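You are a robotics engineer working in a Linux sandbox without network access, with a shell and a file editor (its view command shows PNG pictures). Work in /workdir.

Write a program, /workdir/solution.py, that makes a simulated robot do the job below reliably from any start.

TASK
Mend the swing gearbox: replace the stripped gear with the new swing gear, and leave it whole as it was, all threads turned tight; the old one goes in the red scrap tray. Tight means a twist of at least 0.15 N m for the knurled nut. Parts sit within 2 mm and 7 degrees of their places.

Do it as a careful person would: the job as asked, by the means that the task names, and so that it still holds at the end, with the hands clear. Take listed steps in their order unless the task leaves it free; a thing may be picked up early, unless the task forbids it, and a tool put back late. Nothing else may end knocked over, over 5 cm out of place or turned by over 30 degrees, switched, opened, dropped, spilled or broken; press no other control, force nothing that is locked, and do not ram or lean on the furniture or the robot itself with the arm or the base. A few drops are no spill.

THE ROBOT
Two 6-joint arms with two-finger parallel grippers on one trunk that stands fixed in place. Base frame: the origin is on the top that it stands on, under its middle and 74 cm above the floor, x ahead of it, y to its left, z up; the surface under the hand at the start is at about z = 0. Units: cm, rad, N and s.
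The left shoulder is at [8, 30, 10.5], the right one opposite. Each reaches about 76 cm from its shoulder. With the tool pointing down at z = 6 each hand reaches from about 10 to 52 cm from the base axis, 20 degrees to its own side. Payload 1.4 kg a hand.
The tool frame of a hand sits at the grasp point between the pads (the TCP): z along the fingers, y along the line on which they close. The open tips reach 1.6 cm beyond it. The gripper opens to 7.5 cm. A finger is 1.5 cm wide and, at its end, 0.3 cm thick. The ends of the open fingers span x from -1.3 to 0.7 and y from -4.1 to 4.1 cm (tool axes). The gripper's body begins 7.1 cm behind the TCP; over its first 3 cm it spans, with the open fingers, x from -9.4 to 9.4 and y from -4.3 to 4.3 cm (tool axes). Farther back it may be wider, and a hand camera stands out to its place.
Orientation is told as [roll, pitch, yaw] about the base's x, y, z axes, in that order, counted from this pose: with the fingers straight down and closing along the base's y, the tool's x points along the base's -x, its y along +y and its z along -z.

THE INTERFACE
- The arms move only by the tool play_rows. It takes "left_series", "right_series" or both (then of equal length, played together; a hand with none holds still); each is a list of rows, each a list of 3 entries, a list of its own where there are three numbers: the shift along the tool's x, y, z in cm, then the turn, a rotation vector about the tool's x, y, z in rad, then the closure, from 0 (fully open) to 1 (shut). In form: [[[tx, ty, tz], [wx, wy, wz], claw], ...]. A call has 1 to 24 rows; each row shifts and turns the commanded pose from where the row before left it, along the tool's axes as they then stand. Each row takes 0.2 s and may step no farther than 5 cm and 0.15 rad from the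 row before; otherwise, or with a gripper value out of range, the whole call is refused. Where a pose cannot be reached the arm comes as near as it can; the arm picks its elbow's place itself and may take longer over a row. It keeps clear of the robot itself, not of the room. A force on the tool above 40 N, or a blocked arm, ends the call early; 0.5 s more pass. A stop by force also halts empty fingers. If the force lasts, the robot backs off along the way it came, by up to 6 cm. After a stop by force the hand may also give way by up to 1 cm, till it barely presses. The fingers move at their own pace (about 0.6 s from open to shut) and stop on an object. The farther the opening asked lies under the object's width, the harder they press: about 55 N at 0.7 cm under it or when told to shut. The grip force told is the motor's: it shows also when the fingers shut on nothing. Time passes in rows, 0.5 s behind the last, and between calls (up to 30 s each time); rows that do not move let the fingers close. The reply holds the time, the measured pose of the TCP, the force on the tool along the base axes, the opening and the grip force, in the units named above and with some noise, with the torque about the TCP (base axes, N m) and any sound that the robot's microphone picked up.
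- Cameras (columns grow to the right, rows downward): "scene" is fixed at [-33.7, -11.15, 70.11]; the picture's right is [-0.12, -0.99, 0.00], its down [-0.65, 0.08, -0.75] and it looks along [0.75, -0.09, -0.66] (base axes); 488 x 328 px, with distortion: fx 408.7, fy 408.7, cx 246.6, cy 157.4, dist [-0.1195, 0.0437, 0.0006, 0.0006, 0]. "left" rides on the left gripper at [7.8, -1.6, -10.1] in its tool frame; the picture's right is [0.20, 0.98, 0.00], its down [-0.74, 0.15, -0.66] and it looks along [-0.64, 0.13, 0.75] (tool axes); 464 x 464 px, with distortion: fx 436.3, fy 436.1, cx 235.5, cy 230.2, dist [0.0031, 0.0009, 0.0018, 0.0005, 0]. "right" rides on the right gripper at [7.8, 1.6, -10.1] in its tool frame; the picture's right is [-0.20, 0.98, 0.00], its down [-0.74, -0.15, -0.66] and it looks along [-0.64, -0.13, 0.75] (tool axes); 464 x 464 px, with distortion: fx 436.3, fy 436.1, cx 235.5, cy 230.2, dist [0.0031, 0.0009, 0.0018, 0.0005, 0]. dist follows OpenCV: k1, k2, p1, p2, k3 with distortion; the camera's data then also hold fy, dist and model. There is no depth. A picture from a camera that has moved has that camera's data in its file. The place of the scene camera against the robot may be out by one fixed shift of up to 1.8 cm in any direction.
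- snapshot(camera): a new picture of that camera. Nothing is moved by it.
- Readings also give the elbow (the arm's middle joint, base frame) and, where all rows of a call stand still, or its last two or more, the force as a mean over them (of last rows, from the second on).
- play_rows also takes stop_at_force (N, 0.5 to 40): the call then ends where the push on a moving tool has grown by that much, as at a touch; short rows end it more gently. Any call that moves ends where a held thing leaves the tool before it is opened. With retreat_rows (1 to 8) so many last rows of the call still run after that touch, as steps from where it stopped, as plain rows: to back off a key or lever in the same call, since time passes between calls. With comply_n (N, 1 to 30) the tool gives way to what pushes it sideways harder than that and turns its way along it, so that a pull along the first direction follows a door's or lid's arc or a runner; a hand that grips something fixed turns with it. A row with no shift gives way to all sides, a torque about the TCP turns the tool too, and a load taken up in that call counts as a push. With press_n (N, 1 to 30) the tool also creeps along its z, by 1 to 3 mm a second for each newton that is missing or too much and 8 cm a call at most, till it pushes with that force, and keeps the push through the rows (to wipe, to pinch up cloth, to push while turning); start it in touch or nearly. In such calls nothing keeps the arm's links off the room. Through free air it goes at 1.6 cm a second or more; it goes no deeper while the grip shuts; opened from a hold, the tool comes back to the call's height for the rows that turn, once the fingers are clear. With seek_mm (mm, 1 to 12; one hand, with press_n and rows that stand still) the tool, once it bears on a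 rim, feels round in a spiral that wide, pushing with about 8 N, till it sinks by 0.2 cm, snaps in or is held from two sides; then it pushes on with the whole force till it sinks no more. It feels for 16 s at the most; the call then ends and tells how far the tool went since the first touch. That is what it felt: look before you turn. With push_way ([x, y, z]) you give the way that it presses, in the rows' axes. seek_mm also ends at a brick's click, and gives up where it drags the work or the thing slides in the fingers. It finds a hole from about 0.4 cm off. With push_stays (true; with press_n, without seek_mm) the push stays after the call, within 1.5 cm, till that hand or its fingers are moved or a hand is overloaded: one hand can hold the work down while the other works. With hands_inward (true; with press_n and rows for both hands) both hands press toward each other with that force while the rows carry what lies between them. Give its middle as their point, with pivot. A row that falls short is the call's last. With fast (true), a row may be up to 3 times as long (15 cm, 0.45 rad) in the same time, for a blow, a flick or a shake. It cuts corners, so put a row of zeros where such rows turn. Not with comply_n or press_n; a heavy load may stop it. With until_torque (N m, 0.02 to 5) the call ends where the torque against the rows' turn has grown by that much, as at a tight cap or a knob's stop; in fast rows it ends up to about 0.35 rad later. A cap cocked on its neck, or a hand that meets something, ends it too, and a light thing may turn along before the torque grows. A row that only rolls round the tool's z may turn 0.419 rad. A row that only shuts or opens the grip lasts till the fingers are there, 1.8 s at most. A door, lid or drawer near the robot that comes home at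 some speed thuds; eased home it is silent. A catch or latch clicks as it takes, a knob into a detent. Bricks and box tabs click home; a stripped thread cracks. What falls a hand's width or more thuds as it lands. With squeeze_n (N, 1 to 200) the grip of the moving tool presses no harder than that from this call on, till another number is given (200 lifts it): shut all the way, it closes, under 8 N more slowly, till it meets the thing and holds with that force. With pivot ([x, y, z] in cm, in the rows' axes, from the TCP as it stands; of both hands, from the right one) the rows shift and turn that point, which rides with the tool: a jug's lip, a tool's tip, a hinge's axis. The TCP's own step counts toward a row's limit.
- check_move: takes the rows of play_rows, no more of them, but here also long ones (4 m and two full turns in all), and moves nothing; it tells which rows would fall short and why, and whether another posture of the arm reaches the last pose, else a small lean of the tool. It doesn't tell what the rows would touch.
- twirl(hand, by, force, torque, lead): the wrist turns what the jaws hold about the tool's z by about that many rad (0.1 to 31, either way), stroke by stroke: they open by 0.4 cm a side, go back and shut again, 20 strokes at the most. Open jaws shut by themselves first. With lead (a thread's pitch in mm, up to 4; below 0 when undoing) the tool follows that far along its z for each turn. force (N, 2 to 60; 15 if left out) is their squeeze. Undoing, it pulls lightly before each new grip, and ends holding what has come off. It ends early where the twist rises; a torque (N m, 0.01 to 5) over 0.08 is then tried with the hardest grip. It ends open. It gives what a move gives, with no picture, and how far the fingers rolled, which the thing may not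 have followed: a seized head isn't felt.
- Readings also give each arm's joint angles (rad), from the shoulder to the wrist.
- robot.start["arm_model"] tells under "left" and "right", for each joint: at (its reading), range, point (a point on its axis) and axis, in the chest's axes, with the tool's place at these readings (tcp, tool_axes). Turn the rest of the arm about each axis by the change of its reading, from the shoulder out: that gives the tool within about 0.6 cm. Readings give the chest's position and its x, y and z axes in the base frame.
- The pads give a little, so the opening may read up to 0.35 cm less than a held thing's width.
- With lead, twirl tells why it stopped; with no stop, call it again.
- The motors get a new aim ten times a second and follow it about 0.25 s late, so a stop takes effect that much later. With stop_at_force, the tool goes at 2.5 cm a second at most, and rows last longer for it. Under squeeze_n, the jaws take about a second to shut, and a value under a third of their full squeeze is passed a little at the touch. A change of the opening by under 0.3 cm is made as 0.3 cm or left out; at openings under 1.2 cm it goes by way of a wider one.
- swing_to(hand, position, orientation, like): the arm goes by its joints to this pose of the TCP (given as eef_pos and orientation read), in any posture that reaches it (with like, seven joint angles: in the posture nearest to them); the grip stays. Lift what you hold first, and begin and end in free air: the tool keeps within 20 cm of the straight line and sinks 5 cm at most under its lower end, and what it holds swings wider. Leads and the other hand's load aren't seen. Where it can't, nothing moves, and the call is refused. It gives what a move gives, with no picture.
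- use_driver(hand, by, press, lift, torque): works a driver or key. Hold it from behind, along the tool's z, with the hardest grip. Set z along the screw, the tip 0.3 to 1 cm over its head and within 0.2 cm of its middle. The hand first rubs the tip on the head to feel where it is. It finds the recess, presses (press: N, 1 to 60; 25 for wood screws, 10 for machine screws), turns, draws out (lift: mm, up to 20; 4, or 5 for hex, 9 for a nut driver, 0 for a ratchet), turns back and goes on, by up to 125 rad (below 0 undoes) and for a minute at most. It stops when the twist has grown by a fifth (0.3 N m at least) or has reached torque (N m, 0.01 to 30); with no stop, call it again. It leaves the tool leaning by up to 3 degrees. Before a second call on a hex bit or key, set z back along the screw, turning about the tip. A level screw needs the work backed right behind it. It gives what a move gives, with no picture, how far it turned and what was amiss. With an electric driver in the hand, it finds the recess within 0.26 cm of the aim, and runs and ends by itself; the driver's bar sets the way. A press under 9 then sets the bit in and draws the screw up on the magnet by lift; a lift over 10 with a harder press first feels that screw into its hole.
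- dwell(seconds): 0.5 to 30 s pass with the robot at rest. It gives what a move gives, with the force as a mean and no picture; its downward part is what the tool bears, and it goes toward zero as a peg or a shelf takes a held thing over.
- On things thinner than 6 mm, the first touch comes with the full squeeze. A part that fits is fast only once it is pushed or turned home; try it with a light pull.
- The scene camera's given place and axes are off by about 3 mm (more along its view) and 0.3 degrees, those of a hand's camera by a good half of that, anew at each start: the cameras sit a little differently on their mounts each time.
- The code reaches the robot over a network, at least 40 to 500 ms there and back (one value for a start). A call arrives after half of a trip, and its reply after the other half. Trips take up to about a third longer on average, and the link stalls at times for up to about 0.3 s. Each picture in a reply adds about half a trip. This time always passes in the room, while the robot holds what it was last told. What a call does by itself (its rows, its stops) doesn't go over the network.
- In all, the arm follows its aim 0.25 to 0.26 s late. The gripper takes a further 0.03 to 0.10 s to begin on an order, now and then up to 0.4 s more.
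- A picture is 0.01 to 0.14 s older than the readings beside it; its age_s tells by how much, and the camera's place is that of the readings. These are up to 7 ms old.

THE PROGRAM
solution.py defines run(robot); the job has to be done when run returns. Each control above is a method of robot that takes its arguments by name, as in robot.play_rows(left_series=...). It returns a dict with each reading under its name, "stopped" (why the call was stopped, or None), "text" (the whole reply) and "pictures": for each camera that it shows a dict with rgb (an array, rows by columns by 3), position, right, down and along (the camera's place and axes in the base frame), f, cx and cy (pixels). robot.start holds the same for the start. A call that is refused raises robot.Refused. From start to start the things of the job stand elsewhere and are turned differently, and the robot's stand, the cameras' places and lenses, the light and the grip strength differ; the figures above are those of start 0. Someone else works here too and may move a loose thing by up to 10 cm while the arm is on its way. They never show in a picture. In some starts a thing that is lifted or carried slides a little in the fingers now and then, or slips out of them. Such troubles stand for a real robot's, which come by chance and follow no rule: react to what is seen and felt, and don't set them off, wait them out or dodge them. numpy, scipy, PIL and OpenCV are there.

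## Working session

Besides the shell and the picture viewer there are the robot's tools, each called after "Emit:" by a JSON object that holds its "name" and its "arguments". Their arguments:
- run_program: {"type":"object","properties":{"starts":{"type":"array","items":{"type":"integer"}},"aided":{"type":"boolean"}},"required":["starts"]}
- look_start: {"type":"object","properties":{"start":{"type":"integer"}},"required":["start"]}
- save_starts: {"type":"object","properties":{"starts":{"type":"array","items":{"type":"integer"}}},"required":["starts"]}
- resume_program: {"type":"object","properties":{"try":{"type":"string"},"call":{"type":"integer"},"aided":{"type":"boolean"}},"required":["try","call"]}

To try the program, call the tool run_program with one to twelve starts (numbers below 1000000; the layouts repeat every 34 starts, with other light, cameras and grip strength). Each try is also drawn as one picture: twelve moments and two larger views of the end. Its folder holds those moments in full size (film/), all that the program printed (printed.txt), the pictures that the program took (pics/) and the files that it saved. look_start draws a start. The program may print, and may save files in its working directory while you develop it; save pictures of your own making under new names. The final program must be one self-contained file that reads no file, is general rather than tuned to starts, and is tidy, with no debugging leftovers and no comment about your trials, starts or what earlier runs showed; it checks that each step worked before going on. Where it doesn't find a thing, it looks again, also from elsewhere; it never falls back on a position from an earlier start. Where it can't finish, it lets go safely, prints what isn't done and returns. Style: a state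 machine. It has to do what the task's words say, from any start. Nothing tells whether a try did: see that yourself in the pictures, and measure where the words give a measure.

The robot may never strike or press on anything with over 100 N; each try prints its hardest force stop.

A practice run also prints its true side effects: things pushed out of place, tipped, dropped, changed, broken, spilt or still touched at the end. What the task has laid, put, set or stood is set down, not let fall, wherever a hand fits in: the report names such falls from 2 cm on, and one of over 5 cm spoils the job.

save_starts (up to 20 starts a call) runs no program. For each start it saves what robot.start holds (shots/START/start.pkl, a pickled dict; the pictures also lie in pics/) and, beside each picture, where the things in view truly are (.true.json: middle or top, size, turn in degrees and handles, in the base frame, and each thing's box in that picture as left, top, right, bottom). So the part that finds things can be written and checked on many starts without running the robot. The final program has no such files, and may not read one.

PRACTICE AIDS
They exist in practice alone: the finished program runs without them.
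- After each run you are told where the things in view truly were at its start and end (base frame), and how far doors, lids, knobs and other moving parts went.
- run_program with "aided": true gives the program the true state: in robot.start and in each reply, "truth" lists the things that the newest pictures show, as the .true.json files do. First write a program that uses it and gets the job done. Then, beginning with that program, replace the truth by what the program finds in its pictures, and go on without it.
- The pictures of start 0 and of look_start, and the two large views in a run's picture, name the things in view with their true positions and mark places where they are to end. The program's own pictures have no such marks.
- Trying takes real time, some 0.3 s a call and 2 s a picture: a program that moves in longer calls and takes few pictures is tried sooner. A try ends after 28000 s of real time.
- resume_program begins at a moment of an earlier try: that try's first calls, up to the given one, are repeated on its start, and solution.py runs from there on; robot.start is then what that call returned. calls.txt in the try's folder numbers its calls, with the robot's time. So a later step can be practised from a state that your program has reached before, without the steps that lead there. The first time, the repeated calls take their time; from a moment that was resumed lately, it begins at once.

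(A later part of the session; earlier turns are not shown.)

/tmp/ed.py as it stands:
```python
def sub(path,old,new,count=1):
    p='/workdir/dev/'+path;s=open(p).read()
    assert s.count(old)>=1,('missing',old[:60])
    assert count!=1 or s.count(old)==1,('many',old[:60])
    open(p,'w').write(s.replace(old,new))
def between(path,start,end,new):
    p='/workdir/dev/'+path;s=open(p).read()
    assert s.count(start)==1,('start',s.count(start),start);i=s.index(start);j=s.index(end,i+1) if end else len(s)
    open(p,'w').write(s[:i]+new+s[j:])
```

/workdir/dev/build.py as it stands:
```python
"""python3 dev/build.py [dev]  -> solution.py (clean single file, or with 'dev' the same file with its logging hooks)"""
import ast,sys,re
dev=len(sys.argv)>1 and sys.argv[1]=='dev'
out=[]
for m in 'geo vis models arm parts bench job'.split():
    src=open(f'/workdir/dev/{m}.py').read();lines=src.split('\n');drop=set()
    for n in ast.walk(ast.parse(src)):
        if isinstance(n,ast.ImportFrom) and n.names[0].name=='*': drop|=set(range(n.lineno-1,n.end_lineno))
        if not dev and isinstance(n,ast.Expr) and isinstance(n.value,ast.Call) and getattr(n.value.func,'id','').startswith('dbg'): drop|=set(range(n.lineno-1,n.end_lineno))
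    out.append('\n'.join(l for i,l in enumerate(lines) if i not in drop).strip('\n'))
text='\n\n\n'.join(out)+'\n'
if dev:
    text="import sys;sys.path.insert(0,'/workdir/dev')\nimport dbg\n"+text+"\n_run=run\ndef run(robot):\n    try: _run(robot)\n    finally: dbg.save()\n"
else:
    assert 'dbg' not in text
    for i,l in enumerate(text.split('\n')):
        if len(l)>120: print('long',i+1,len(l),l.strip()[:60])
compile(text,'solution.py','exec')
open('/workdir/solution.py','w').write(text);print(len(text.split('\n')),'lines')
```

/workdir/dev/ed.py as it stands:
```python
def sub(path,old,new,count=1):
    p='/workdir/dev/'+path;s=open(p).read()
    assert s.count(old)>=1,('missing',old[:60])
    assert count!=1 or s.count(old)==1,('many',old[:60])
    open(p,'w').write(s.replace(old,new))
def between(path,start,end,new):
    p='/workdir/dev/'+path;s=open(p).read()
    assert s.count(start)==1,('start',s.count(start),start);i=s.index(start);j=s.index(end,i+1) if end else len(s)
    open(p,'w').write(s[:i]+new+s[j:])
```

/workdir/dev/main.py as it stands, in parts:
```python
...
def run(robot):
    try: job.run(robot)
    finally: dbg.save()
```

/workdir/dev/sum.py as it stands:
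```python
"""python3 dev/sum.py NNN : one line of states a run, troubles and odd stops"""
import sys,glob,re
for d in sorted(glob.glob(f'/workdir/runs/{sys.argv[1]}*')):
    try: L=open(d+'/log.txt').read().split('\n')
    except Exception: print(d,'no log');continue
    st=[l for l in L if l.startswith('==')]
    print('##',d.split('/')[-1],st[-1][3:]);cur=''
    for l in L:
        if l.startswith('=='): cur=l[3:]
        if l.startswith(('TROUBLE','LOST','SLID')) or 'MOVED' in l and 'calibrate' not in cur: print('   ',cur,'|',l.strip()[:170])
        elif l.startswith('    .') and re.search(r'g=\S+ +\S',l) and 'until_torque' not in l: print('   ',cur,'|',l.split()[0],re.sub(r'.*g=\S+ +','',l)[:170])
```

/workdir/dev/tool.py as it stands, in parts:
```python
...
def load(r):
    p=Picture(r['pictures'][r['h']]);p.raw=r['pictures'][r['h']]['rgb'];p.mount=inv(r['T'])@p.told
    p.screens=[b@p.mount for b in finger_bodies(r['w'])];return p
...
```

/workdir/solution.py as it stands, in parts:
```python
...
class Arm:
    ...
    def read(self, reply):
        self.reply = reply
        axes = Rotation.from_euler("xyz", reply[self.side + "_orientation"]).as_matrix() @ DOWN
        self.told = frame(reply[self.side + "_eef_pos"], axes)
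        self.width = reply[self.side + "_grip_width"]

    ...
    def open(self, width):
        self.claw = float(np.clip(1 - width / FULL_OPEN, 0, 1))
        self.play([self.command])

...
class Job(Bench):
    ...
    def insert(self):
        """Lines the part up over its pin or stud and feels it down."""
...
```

Emit:
{"name": "run_program", "arguments": {"starts": [103,104,106,107,108,109,110,112,113,115,116,118]}}

```text
start 103: the program crashed; ended at 0 s after 0 calls; force stops 0; side effects: none; picture: runs/030_start103/film.png
truly, at the start (base frame, cm): swing gear case middle [24.3, 19.0, 3.8], turned -122.0 degrees; new swing gear middle [26.0, 43.3, 1.5], turned -83.0 degrees; gearbox cover middle [22.0, 20.5, 6.5], turned -122.0 degrees; knurled nut middle [24.9, 25.2, 7.0], turned -122.0 degrees; knurled nut middle [19.0, 15.7, 7.0], turned -122.0 degrees; scrap top [28.5, -8.9, 0.4], turned -116.0 degrees; gearbox leaflet middle [56.1, 15.0, 13.3], turned -95.0 degrees; blue spares tray middle [26.0, 43.3, 0.6], turned -83.0 degrees; red scrap tray middle [28.5, -8.9, 1.2], turned -116.0 degrees
truly, at the end (base frame, cm): swing gear case middle [24.3, 19.0, 3.8], turned -122.0 degrees; new swing gear middle [26.0, 43.3, 1.5], turned -83.0 degrees; gearbox cover middle [22.0, 20.5, 6.5], turned -122.0 degrees; knurled nut middle [24.9, 25.2, 7.0], turned -122.0 degrees; knurled nut middle [19.0, 15.7, 7.0], turned -122.0 degrees; scrap top [28.5, -8.9, 0.4], turned -116.0 degrees; gearbox leaflet middle [56.1, 15.0, 13.3], turned -95.0 degrees; blue spares tray middle [26.0, 43.3, 0.6], turned -83.0 degrees; red scrap tray middle [28.5, -8.9, 1.2], turned -116.0 degrees
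Traceback (most recent call last):
  File "solution.py", line 1641, in run
    try: _run(robot)
         ~~~~^^^^^^^
  File "solution.py", line 1637, in run
    Job(robot).run()
    ~~~~~~~~~~~~~~^^
  File "solution.py", line 1221, in run
    dbg_state(self, state)
    ~~~~~~~~~^^^^^^^^^^^^^
  File "/workdir/dev/dbg.py", line 29, in dbg_state
    STATES.append((N[0],name,pickle.dumps(snap)))
                             ~~~~~~~~~~~~^^^^^^
_pickle.PicklingError: Can't pickle <class '<run_path>.Chain'>: import of module '<run_path>' failed

start 104: the program crashed; ended at 0 s after 0 calls; force stops 0; side effects: none; picture: runs/030_start104/film.png
truly, at the start (base frame, cm): swing gear case middle [28.5, -13.6, 3.8], turned -64.0 degrees; new swing gear middle [21.9, 8.2, 1.5], turned -51.0 degrees; worm wheel middle [25.4, -13.6, 5.6], turned -64.0 degrees; gearbox cover middle [26.0, -14.9, 6.5], turned -64.0 degrees; knurled nut middle [23.5, -9.8, 7.0], turned -64.0 degrees; knurled nut middle [28.4, -19.9, 7.0], turned -64.0 degrees; scrap top [55.0, -27.7, 0.4], turned -52.0 degrees; red scrap tray middle [55.0, -27.7, 1.2], turned -52.0 degrees; blue spares tray middle [21.9, 8.2, 0.6], turned -51.0 degrees; gearbox leaflet middle [56.2, 8.0, 13.3], turned -53.0 degrees
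truly, at the end (base frame, cm): swing gear case middle [28.5, -13.6, 3.8], turned -64.0 degrees; new swing gear middle [21.9, 8.2, 1.5], turned -51.0 degrees; worm wheel middle [25.4, -13.6, 5.6], turned -64.0 degrees; gearbox cover middle [26.0, -14.9, 6.5], turned -64.0 degrees; knurled nut middle [23.5, -9.8, 7.0], turned -64.0 degrees; knurled nut middle [28.4, -19.9, 7.0], turned -64.0 degrees; scrap top [55.0, -27.7, 0.4], turned -52.0 degrees; red scrap tray middle [55.0, -27.7, 1.2], turned -52.0 degrees; blue spares tray middle [21.9, 8.2, 0.6], turned -51.0 degrees; gearbox leaflet middle [56.2, 8.0, 13.3], turned -53.0 degrees
Traceback (most recent call last):
  File "solution.py", line 1641, in run
    try: _run(robot)
         ~~~~^^^^^^^
  File "solution.py", line 1637, in run
    Job(robot).run()
    ~~~~~~~~~~~~~~^^
  File "solution.py", line 1221, in run
    dbg_state(self, state)
    ~~~~~~~~~^^^^^^^^^^^^^
  File "/workdir/dev/dbg.py", line 29, in dbg_state
    STATES.append((N[0],name,pickle.dumps(snap)))
                             ~~~~~~~~~~~~^^^^^^
_pickle.PicklingError: Can't pickle <class '<run_path>.Chain'>: import of module '<run_path>' failed

start 106: the program crashed; ended at 0 s after 0 calls; force stops 0; side effects: none; picture: runs/030_start106/film.png
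truly, at the start (base frame, cm): swing gear case middle [21.6, 14.5, 3.8], turned -119.0 degrees; new swing gear middle [34.6, 40.8, 1.5], turned -89.0 degrees; gearbox cover middle [19.2, 15.8, 6.5], turned -119.0 degrees; knurled nut middle [16.4, 11.0, 7.0], turned -119.0 degrees; scrap top [34.0, -9.3, 0.4], turned -78.0 degrees; blue spares tray middle [34.6, 40.8, 0.6], turned -89.0 degrees; gearbox leaflet middle [59.2, 19.3, 13.3], turned -98.0 degrees; red scrap tray middle [34.0, -9.3, 1.2], turned -78.0 degrees
truly, at the end (base frame, cm): swing gear case middle [21.6, 14.5, 3.8], turned -119.0 degrees; new swing gear middle [34.6, 40.8, 1.5], turned -89.0 degrees; gearbox cover middle [19.2, 15.8, 6.5], turned -119.0 degrees; knurled nut middle [16.4, 11.0, 7.0], turned -119.0 degrees; scrap top [34.0, -9.3, 0.4], turned -78.0 degrees; blue spares tray middle [34.6, 40.8, 0.6], turned -89.0 degrees; gearbox leaflet middle [59.2, 19.3, 13.3], turned -98.0 degrees; red scrap tray middle [34.0, -9.3, 1.2], turned -78.0 degrees
Traceback (most recent call last):
  File "solution.py", line 1641, in run
    try: _run(robot)
         ~~~~^^^^^^^
  File "solution.py", line 1637, in run
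    Job(robot).run()
    ~~~~~~~~~~~~~~^^
  File "solution.py", line 1221, in run
    dbg_state(self, state)
    ~~~~~~~~~^^^^^^^^^^^^^
  File "/workdir/dev/dbg.py", line 29, in dbg_state
    STATES.append((N[0],name,pickle.dumps(snap)))
                             ~~~~~~~~~~~~^^^^^^
_pickle.PicklingError: Can't pickle <class '<run_path>.Chain'>: import of module '<run_path>' failed

start 107: the program crashed; ended at 0 s after 0 calls; force stops 0; side effects: none; picture: runs/030_start107/film.png
truly, at the start (base frame, cm): swing gear case middle [22.3, 0.1, 3.8], turned -36.0 degrees; new swing gear middle [30.2, 22.0, 1.5], turned -107.0 degrees; worm wheel middle [19.5, -1.4, 5.6], turned -36.0 degrees; gearbox cover middle [20.7, -2.2, 6.5], turned -36.0 degrees; knurled nut middle [16.1, 1.1, 7.0], turned -36.0 degrees; knurled nut middle [25.2, -5.5, 7.0], turned -36.0 degrees; scrap top [28.1, -26.5, 0.4], turned -107.0 degrees; blue spares tray middle [30.2, 22.0, 0.6], turned -107.0 degrees; red scrap tray middle [28.1, -26.5, 1.2], turned -107.0 degrees; gearbox leaflet middle [57.1, -6.0, 13.3], turned -97.0 degrees
truly, at the end (base frame, cm): swing gear case middle [22.3, 0.1, 3.8], turned -36.0 degrees; new swing gear middle [30.2, 22.0, 1.5], turned -107.0 degrees; worm wheel middle [19.5, -1.4, 5.6], turned -36.0 degrees; gearbox cover middle [20.7, -2.2, 6.5], turned -36.0 degrees; knurled nut middle [16.1, 1.1, 7.0], turned -36.0 degrees; knurled nut middle [25.2, -5.5, 7.0], turned -36.0 degrees; scrap top [28.1, -26.5, 0.4], turned -107.0 degrees; blue spares tray middle [30.2, 22.0, 0.6], turned -107.0 degrees; red scrap tray middle [28.1, -26.5, 1.2], turned -107.0 degrees; gearbox leaflet middle [57.1, -6.0, 13.3],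 turned -97.0 degrees
Traceback (most recent call last):
  File "solution.py", line 1641, in run
    try: _run(robot)
         ~~~~^^^^^^^
  File "solution.py", line 1637, in run
    Job(robot).run()
    ~~~~~~~~~~~~~~^^
  File "solution.py", line 1221, in run
    dbg_state(self, state)
    ~~~~~~~~~^^^^^^^^^^^^^
  File "/workdir/dev/dbg.py", line 29, in dbg_state
    STATES.append((N[0],name,pickle.dumps(snap)))
                             ~~~~~~~~~~~~^^^^^^
_pickle.PicklingError: Can't pickle <class '<run_path>.Chain'>: import of module '<run_path>' failed

start 108: the program crashed; ended at 0 s after 0 calls; force stops 0; side effects: none; picture: runs/030_start108/film.png
truly, at the start (base frame, cm): swing gear case middle [38.3, 24.8, 3.8], turned 167.0 degrees; new swing gear middle [56.3, 38.5, 1.5], turned -137.0 degrees; worm wheel middle [40.3, 27.2, 5.6], turned 167.0 degrees; gearbox cover middle [39.0, 27.6, 6.5], turned 167.0 degrees; knurled nut middle [44.4, 26.3, 7.0], turned 167.0 degrees; knurled nut middle [33.5, 28.8, 7.0], turned 167.0 degrees; scrap top [22.8, 2.9, 0.4], turned -107.0 degrees; blue spares tray middle [56.3, 38.5, 0.6], turned -137.0 degrees; red scrap tray middle [22.8, 2.9, 1.2], turned -107.0 degrees; gearbox leaflet middle [60.1, -0.3, 13.3], turned -133.0 degrees
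truly, at the end (base frame, cm): swing gear case middle [38.3, 24.8, 3.8], turned 167.0 degrees; new swing gear middle [56.3, 38.5, 1.5], turned -137.0 degrees; worm wheel middle [40.3, 27.2, 5.6], turned 167.0 degrees; gearbox cover middle [39.0, 27.6, 6.5], turned 167.0 degrees; knurled nut middle [44.4, 26.3, 7.0], turned 167.0 degrees; knurled nut middle [33.5, 28.8, 7.0], turned 167.0 degrees; scrap top [22.8, 2.9, 0.4], turned -107.0 degrees; blue spares tray middle [56.3, 38.5, 0.6], turned -137.0 degrees; red scrap tray middle [22.8, 2.9, 1.2], turned -107.0 degrees; gearbox leaflet middle [60.1, -0.3, 13.3], turned -133.0 degrees
Traceback (most recent call last):
  File "solution.py", line 1641, in run
    try: _run(robot)
         ~~~~^^^^^^^
  File "solution.py", line 1637, in run
    Job(robot).run()
    ~~~~~~~~~~~~~~^^
  File "solution.py", line 1221, in run
    dbg_state(self, state)
    ~~~~~~~~~^^^^^^^^^^^^^
  File "/workdir/dev/dbg.py", line 29, in dbg_state
    STATES.append((N[0],name,pickle.dumps(snap)))
                             ~~~~~~~~~~~~^^^^^^
_pickle.PicklingError: Can't pickle <class '<run_path>.Chain'>: import of module '<run_path>' failed

start 109: the program crashed; ended at 0 s after 0 calls; force stops 0; side effects: none; picture: runs/030_start109/film.png
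truly, at the start (base frame, cm): swing gear case middle [33.5, -1.5, 3.8], turned -29.0 degrees; new swing gear middle [14.4, 13.0, 1.5], turned -60.0 degrees; worm wheel middle [30.9, -3.3, 5.6], turned -29.0 degrees; gearbox cover middle [32.2, -3.9, 6.5], turned -29.0 degrees; knurled nut middle [27.3, -1.2, 7.0], turned -29.0 degrees; knurled nut middle [37.1, -6.6, 7.0], turned -29.0 degrees; scrap top [49.3, -18.7, 0.4], turned -45.0 degrees; red scrap tray middle [49.3, -18.7, 1.2], turned -45.0 degrees; gearbox leaflet middle [50.0, 16.7, 13.3], turned -52.0 degrees; blue spares tray middle [14.4, 13.0, 0.6], turned -60.0 degrees
truly, at the end (base frame, cm): swing gear case middle [33.5, -1.5, 3.8], turned -29.0 degrees; new swing gear middle [14.4, 13.0, 1.5], turned -60.0 degrees; worm wheel middle [30.9, -3.3, 5.6], turned -29.0 degrees; gearbox cover middle [32.2, -3.9, 6.5], turned -29.0 degrees; knurled nut middle [27.3, -1.2, 7.0], turned -29.0 degrees; knurled nut middle [37.1, -6.6, 7.0], turned -29.0 degrees; scrap top [49.3, -18.7, 0.4], turned -45.0 degrees; red scrap tray middle [49.3, -18.7, 1.2], turned -45.0 degrees; gearbox leaflet middle [50.0, 16.7, 13.3], turned -52.0 degrees; blue spares tray middle [14.4, 13.0, 0.6], turned -60.0 degrees
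Traceback (most recent call last):
  File "solution.py", line 1641, in run
    try: _run(robot)
         ~~~~^^^^^^^
  File "solution.py", line 1637, in run
    Job(robot).run()
    ~~~~~~~~~~~~~~^^
  File "solution.py", line 1221, in run
    dbg_state(self, state)
    ~~~~~~~~~^^^^^^^^^^^^^
  File "/workdir/dev/dbg.py", line 29, in dbg_state
    STATES.append((N[0],name,pickle.dumps(snap)))
                             ~~~~~~~~~~~~^^^^^^
_pickle.PicklingError: Can't pickle <class '<run_path>.Chain'>: import of module '<run_path>' failed

start 110: the program crashed; ended at 0 s after 0 calls; force stops 0; side effects: none; picture: runs/030_start110/film.png
truly, at the start (base frame, cm): swing gear case middle [27.6, -15.9, 3.8], turned -9.0 degrees; new swing gear middle [19.3, 5.8, 1.5], turned -51.0 degrees; worm wheel middle [25.8, -18.5, 5.6], turned -9.0 degrees; gearbox cover middle [27.2, -18.7, 6.5], turned -9.0 degrees; knurled nut middle [21.7, -17.8, 7.0], turned -9.0 degrees; knurled nut middle [32.7, -19.5, 7.0], turned -9.0 degrees; scrap top [55.4, -28.1, 0.4], turned -42.0 degrees; red scrap tray middle [55.4, -28.1, 1.2], turned -42.0 degrees; blue spares tray middle [19.3, 5.8, 0.6], turned -51.0 degrees; gearbox leaflet middle [55.1, 7.8, 13.3], turned -60.0 degrees
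truly, at the end (base frame, cm): swing gear case middle [27.6, -15.9, 3.8], turned -9.0 degrees; new swing gear middle [19.3, 5.8, 1.5], turned -51.0 degrees; worm wheel middle [25.8, -18.5, 5.6], turned -9.0 degrees; gearbox cover middle [27.2, -18.7, 6.5], turned -9.0 degrees; knurled nut middle [21.7, -17.8, 7.0], turned -9.0 degrees; knurled nut middle [32.7, -19.5, 7.0], turned -9.0 degrees; scrap top [55.4, -28.1, 0.4], turned -42.0 degrees; red scrap tray middle [55.4, -28.1, 1.2], turned -42.0 degrees; blue spares tray middle [19.3, 5.8, 0.6], turned -51.0 degrees; gearbox leaflet middle [55.1, 7.8, 13.3], turned -60.0 degrees
Traceback (most recent call last):
  File "solution.py", line 1641, in run
    try: _run(robot)
         ~~~~^^^^^^^
  File "solution.py", line 1637, in run
    Job(robot).run()
    ~~~~~~~~~~~~~~^^
  File "solution.py", line 1221, in run
    dbg_state(self, state)
    ~~~~~~~~~^^^^^^^^^^^^^
  File "/workdir/dev/dbg.py", line 29, in dbg_state
    STATES.append((N[0],name,pickle.dumps(snap)))
                             ~~~~~~~~~~~~^^^^^^
_pickle.PicklingError: Can't pickle <class '<run_path>.Chain'>: import of module '<run_path>' failed

start 112: the program crashed; ended at 0 s after 0 calls; force stops 0; side effects: none; picture: runs/030_start112/film.png
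truly, at the start (base frame, cm): swing gear case middle [38.4, 24.9, 3.8], turned -158.0 degrees; new swing gear middle [59.8, 36.4, 1.5], turned -144.0 degrees; worm wheel middle [38.7, 28.0, 5.6], turned -158.0 degrees; gearbox cover middle [37.4, 27.5, 6.5], turned -158.0 degrees; knurled nut middle [42.6, 29.6, 7.0], turned -158.0 degrees; knurled nut middle [32.2, 25.5, 7.0], turned -158.0 degrees; scrap top [19.8, 1.8, 0.4], turned -144.0 degrees; blue spares tray middle [59.8, 36.4, 0.6], turned -144.0 degrees; gearbox leaflet middle [59.5, 2.7, 13.3], turned -132.0 degrees; red scrap tray middle [19.8, 1.8, 1.2], turned -144.0 degrees
truly, at the end (base frame, cm): swing gear case middle [38.4, 24.9, 3.8], turned -158.0 degrees; new swing gear middle [59.8, 36.4, 1.5], turned -144.0 degrees; worm wheel middle [38.7, 28.0, 5.6], turned -158.0 degrees; gearbox cover middle [37.4, 27.5, 6.5], turned -158.0 degrees; knurled nut middle [42.6, 29.6, 7.0], turned -158.0 degrees; knurled nut middle [32.2, 25.5, 7.0], turned -158.0 degrees; scrap top [19.8, 1.8, 0.4], turned -144.0 degrees; blue spares tray middle [59.8, 36.4, 0.6], turned -144.0 degrees; gearbox leaflet middle [59.5, 2.7, 13.3], turned -132.0 degrees; red scrap tray middle [19.8, 1.8, 1.2], turned -144.0 degrees
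Traceback (most recent call last):
  File "solution.py", line 1641, in run
    try: _run(robot)
         ~~~~^^^^^^^
  File "solution.py", line 1637, in run
    Job(robot).run()
    ~~~~~~~~~~~~~~^^
  File "solution.py", line 1221, in run
    dbg_state(self, state)
    ~~~~~~~~~^^^^^^^^^^^^^
  File "/workdir/dev/dbg.py", line 29, in dbg_state
    STATES.append((N[0],name,pickle.dumps(snap)))
                             ~~~~~~~~~~~~^^^^^^
_pickle.PicklingError: Can't pickle <class '<run_path>.Chain'>: import of module '<run_path>' failed

start 113: the program crashed; ended at 0 s after 0 calls; force stops 0; side effects: none; picture: runs/030_start113/film.png
truly, at the start (base frame, cm): swing gear case middle [21.6, 6.6, 3.8], turned -86.0 degrees; new swing gear middle [34.0, 26.8, 1.5], turned -75.0 degrees; worm wheel middle [18.7, 7.8, 5.6], turned -86.0 degrees; gearbox cover middle [18.8, 6.4, 6.5], turned -86.0 degrees; knurled nut middle [18.4, 12.0, 7.0], turned -86.0 degrees; knurled nut middle [19.1, 0.8, 7.0], turned -86.0 degrees; scrap top [31.7, -21.5, 0.4], turned -125.0 degrees; blue spares tray middle [34.0, 26.8, 0.6], turned -75.0 degrees; red scrap tray middle [31.7, -21.5, 1.2], turned -125.0 degrees; gearbox leaflet middle [60.7, -0.7, 13.3], turned -93.0 degrees
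truly, at the end (base frame, cm): swing gear case middle [21.6, 6.6, 3.8], turned -86.0 degrees; new swing gear middle [34.0, 26.8, 1.5], turned -75.0 degrees; worm wheel middle [18.7, 7.8, 5.6], turned -86.0 degrees; gearbox cover middle [18.8, 6.4, 6.5], turned -86.0 degrees; knurled nut middle [18.4, 12.0, 7.0], turned -86.0 degrees; knurled nut middle [19.1, 0.8, 7.0], turned -86.0 degrees; scrap top [31.7, -21.5, 0.4], turned -125.0 degrees; blue spares tray middle [34.0, 26.8, 0.6], turned -75.0 degrees; red scrap tray middle [31.7, -21.5, 1.2], turned -125.0 degrees; gearbox leaflet middle [60.7, -0.7, 13.3], turned -93.0 degrees
Traceback (most recent call last):
  File "solution.py", line 1641, in run
    try: _run(robot)
         ~~~~^^^^^^^
  File "solution.py", line 1637, in run
    Job(robot).run()
    ~~~~~~~~~~~~~~^^
  File "solution.py", line 1221, in run
    dbg_state(self, state)
    ~~~~~~~~~^^^^^^^^^^^^^
  File "/workdir/dev/dbg.py", line 29, in dbg_state
    STATES.append((N[0],name,pickle.dumps(snap)))
                             ~~~~~~~~~~~~^^^^^^
_pickle.PicklingError: Can't pickle <class '<run_path>.Chain'>: import of module '<run_path>' failed

start 115: the program crashed; ended at 0 s after 0 calls; force stops 0; side effects: none; picture: runs/030_start115/film.png
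truly, at the start (base frame, cm): swing gear case middle [33.1, -15.4, 3.8], turned -16.0 degrees; new swing gear middle [23.0, 5.7, 1.5], turned -33.0 degrees; worm wheel middle [31.0, -17.7, 5.6], turned -16.0 degrees; gearbox cover middle [32.3, -18.1, 6.5], turned -16.0 degrees; knurled nut middle [26.9, -16.6, 7.0], turned -16.0 degrees; knurled nut middle [37.7, -19.7, 7.0], turned -16.0 degrees; scrap top [51.8, -26.1, 0.4], turned -48.0 degrees; red scrap tray middle [51.8, -26.1, 1.2], turned -48.0 degrees; blue spares tray middle [23.0, 5.7, 0.6], turned -33.0 degrees; gearbox leaflet middle [55.9, 10.3, 13.3], turned -49.0 degrees
truly, at the end (base frame, cm): swing gear case middle [33.1, -15.4, 3.8], turned -16.0 degrees; new swing gear middle [23.0, 5.7, 1.5], turned -33.0 degrees; worm wheel middle [31.0, -17.7, 5.6], turned -16.0 degrees; gearbox cover middle [32.3, -18.1, 6.5], turned -16.0 degrees; knurled nut middle [26.9, -16.6, 7.0], turned -16.0 degrees; knurled nut middle [37.7, -19.7, 7.0], turned -16.0 degrees; scrap top [51.8, -26.1, 0.4], turned -48.0 degrees; red scrap tray middle [51.8, -26.1, 1.2], turned -48.0 degrees; blue spares tray middle [23.0, 5.7, 0.6], turned -33.0 degrees; gearbox leaflet middle [55.9, 10.3, 13.3], turned -49.0 degrees
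Traceback (most recent call last):
  File "solution.py", line 1641, in run
    try: _run(robot)
         ~~~~^^^^^^^
  File "solution.py", line 1637, in run
    Job(robot).run()
    ~~~~~~~~~~~~~~^^
  File "solution.py", line 1221, in run
    dbg_state(self, state)
    ~~~~~~~~~^^^^^^^^^^^^^
  File "/workdir/dev/dbg.py", line 29, in dbg_state
    STATES.append((N[0],name,pickle.dumps(snap)))
                             ~~~~~~~~~~~~^^^^^^
_pickle.PicklingError: Can't pickle <class '<run_path>.Chain'>: import of module '<run_path>' failed

start 116: the program crashed; ended at 0 s after 0 calls; force stops 0; side effects: none; picture: runs/030_start116/film.png
truly, at the start (base frame, cm): swing gear case middle [32.2, 19.7, 3.8], turned -137.0 degrees; new swing gear middle [56.6, 38.0, 1.5], turned -164.0 degrees; worm wheel middle [31.3, 22.7, 5.6], turned -137.0 degrees; gearbox cover middle [30.2, 21.7, 6.5], turned -137.0 degrees; knurled nut middle [34.3, 25.5, 7.0], turned -137.0 degrees; knurled nut middle [26.2, 17.9, 7.0], turned -137.0 degrees; scrap top [21.9, 2.7, 0.4], turned -150.0 degrees; blue spares tray middle [56.6, 38.0, 0.6], turned -164.0 degrees; gearbox leaflet middle [57.7, 2.3, 13.3], turned -131.0 degrees; red scrap tray middle [21.9, 2.7, 1.2], turned -150.0 degrees
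truly, at the end (base frame, cm): swing gear case middle [32.2, 19.7, 3.8], turned -137.0 degrees; new swing gear middle [56.6, 38.0, 1.5], turned -164.0 degrees; worm wheel middle [31.3, 22.7, 5.6], turned -137.0 degrees; gearbox cover middle [30.2, 21.7, 6.5], turned -137.0 degrees; knurled nut middle [34.3, 25.5, 7.0], turned -137.0 degrees; knurled nut middle [26.2, 17.9, 7.0], turned -137.0 degrees; scrap top [21.9, 2.7, 0.4], turned -150.0 degrees; blue spares tray middle [56.6, 38.0, 0.6], turned -164.0 degrees; gearbox leaflet middle [57.7, 2.3, 13.3], turned -131.0 degrees; red scrap tray middle [21.9, 2.7, 1.2], turned -150.0 degrees
Traceback (most recent call last):
  File "solution.py", line 1641, in run
    try: _run(robot)
         ~~~~^^^^^^^
  File "solution.py", line 1637, in run
    Job(robot).run()
    ~~~~~~~~~~~~~~^^
  File "solution.py", line 1221, in run
    dbg_state(self, state)
    ~~~~~~~~~^^^^^^^^^^^^^
  File "/workdir/dev/dbg.py", line 29, in dbg_state
    STATES.append((N[0],name,pickle.dumps(snap)))
                             ~~~~~~~~~~~~^^^^^^
_pickle.PicklingError: Can't pickle <class '<run_path>.Chain'>: import of module '<run_path>' failed

start 118: the program crashed; ended at 0 s after 0 calls; force stops 0; side effects: none; picture: runs/030_start118/film.png
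truly, at the start (base frame, cm): swing gear case middle [38.5, 17.5, 3.8], turned -172.0 degrees; new swing gear middle [55.3, 38.6, 1.5], turned -103.0 degrees; worm wheel middle [39.5, 20.4, 5.6], turned -172.0 degrees; gearbox cover middle [38.1, 20.2, 6.5], turned -172.0 degrees; knurled nut middle [43.7, 21.0, 7.0], turned -172.0 degrees; knurled nut middle [32.6, 19.4, 7.0], turned -172.0 degrees; scrap top [24.3, 4.3, 0.4], turned -134.0 degrees; blue spares tray middle [55.3, 38.6, 0.6], turned -103.0 degrees; red scrap tray middle [24.3, 4.3, 1.2], turned -134.0 degrees; gearbox leaflet middle [58.4, -2.4, 13.3], turned -135.0 degrees
truly, at the end (base frame, cm): swing gear case middle [38.5, 17.5, 3.8], turned -172.0 degrees; new swing gear middle [55.3, 38.6, 1.5], turned -103.0 degrees; worm wheel middle [39.5, 20.4, 5.6], turned -172.0 degrees; gearbox cover middle [38.1, 20.2, 6.5], turned -172.0 degrees; knurled nut middle [43.7, 21.0, 7.0], turned -172.0 degrees; knurled nut middle [32.6, 19.4, 7.0], turned -172.0 degrees; scrap top [24.3, 4.3, 0.4], turned -134.0 degrees; blue spares tray middle [55.3, 38.6, 0.6], turned -103.0 degrees; red scrap tray middle [24.3, 4.3, 1.2], turned -134.0 degrees; gearbox leaflet middle [58.4, -2.4, 13.3], turned -135.0 degrees
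Traceback (most recent call last):
  File "solution.py", line 1641, in run
    try: _run(robot)
         ~~~~^^^^^^^
  File "solution.py", line 1637, in run
    Job(robot).run()
    ~~~~~~~~~~~~~~^^
  File "solution.py", line 1221, in run
    dbg_state(self, state)
    ~~~~~~~~~^^^^^^^^^^^^^
  File "/workdir/dev/dbg.py", line 29, in dbg_state
    STATES.append((N[0],name,pickle.dumps(snap)))
                             ~~~~~~~~~~~~^^^^^^
_pickle.PicklingError: Can't pickle <class '<run_path>.Chain'>: import of module '<run_path>' failed
```

```bash
cd /workdir && python3 dev/sum.py 030
```

```text
## 030_start103 survey first nut (call 0, t=0)
## 030_start104 survey first nut (call 0, t=0)
## 030_start106 survey first nut (call 0, t=0)
## 030_start107 survey first nut (call 0, t=0)
## 030_start108 survey first nut (call 0, t=0)
## 030_start109 survey first nut (call 0, t=0)
## 030_start110 survey first nut (call 0, t=0)
## 030_start112 survey first nut (call 0, t=0)
## 030_start113 survey first nut (call 0, t=0)
## 030_start115 survey first nut (call 0, t=0)
## 030_start116 survey first nut (call 0, t=0)
## 030_start118 survey first nut (call 0, t=0)
```

```bash
cd /workdir && python3 - <<'EOF'
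s=open('dev/build.py').read()
i=s.index('    text="import sys;');j=s.index('else:\n    assert')
s=s[:i]+"    text=open('/workdir/dev/main.py').read()\n"+s[j:]
open('dev/build.py','w').write(s)
EOF
python3 dev/build.py dev; cat solution.py; rm -rf runs/030_*
mkdir -p tmp/smoke && cd tmp/smoke && python3 - <<'EOF'
import sys,pickle;sys.path.insert(0,'/workdir')
import solution
class R:
    start=pickle.load(open('/workdir/shots/0/start.pkl','rb'))
    class Refused(Exception): pass
    def play_rows(s,**k): raise s.Refused('x')
solution.run(R())
EOF
```

```text
6 lines
import sys;sys.path.insert(0,'/workdir/dev')
import dbg,job
def run(robot):
    try: job.run(robot)
    finally: dbg.save()
survey: x
survey: x
survey: x
survey: x
survey: x
survey: x
survey: x
survey: x
Not done: the first nut is yet to be put on the table
Not done: the second nut is yet to be put on the table
Not done: the cover is yet to be put on the table
Not done: the worm wheel is yet to be put on the table
Not done: the stripped gear is yet to be put in the scrap tray
Not done: the new gear is yet to be put in its place
Not done: the worm wheel is yet to be put in its place
Not done: the cover is yet to be put in its place
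Not done: the second nut is yet to be put in its place and turned tight
Not done: the first nut is yet to be put in its place and turned tight
```

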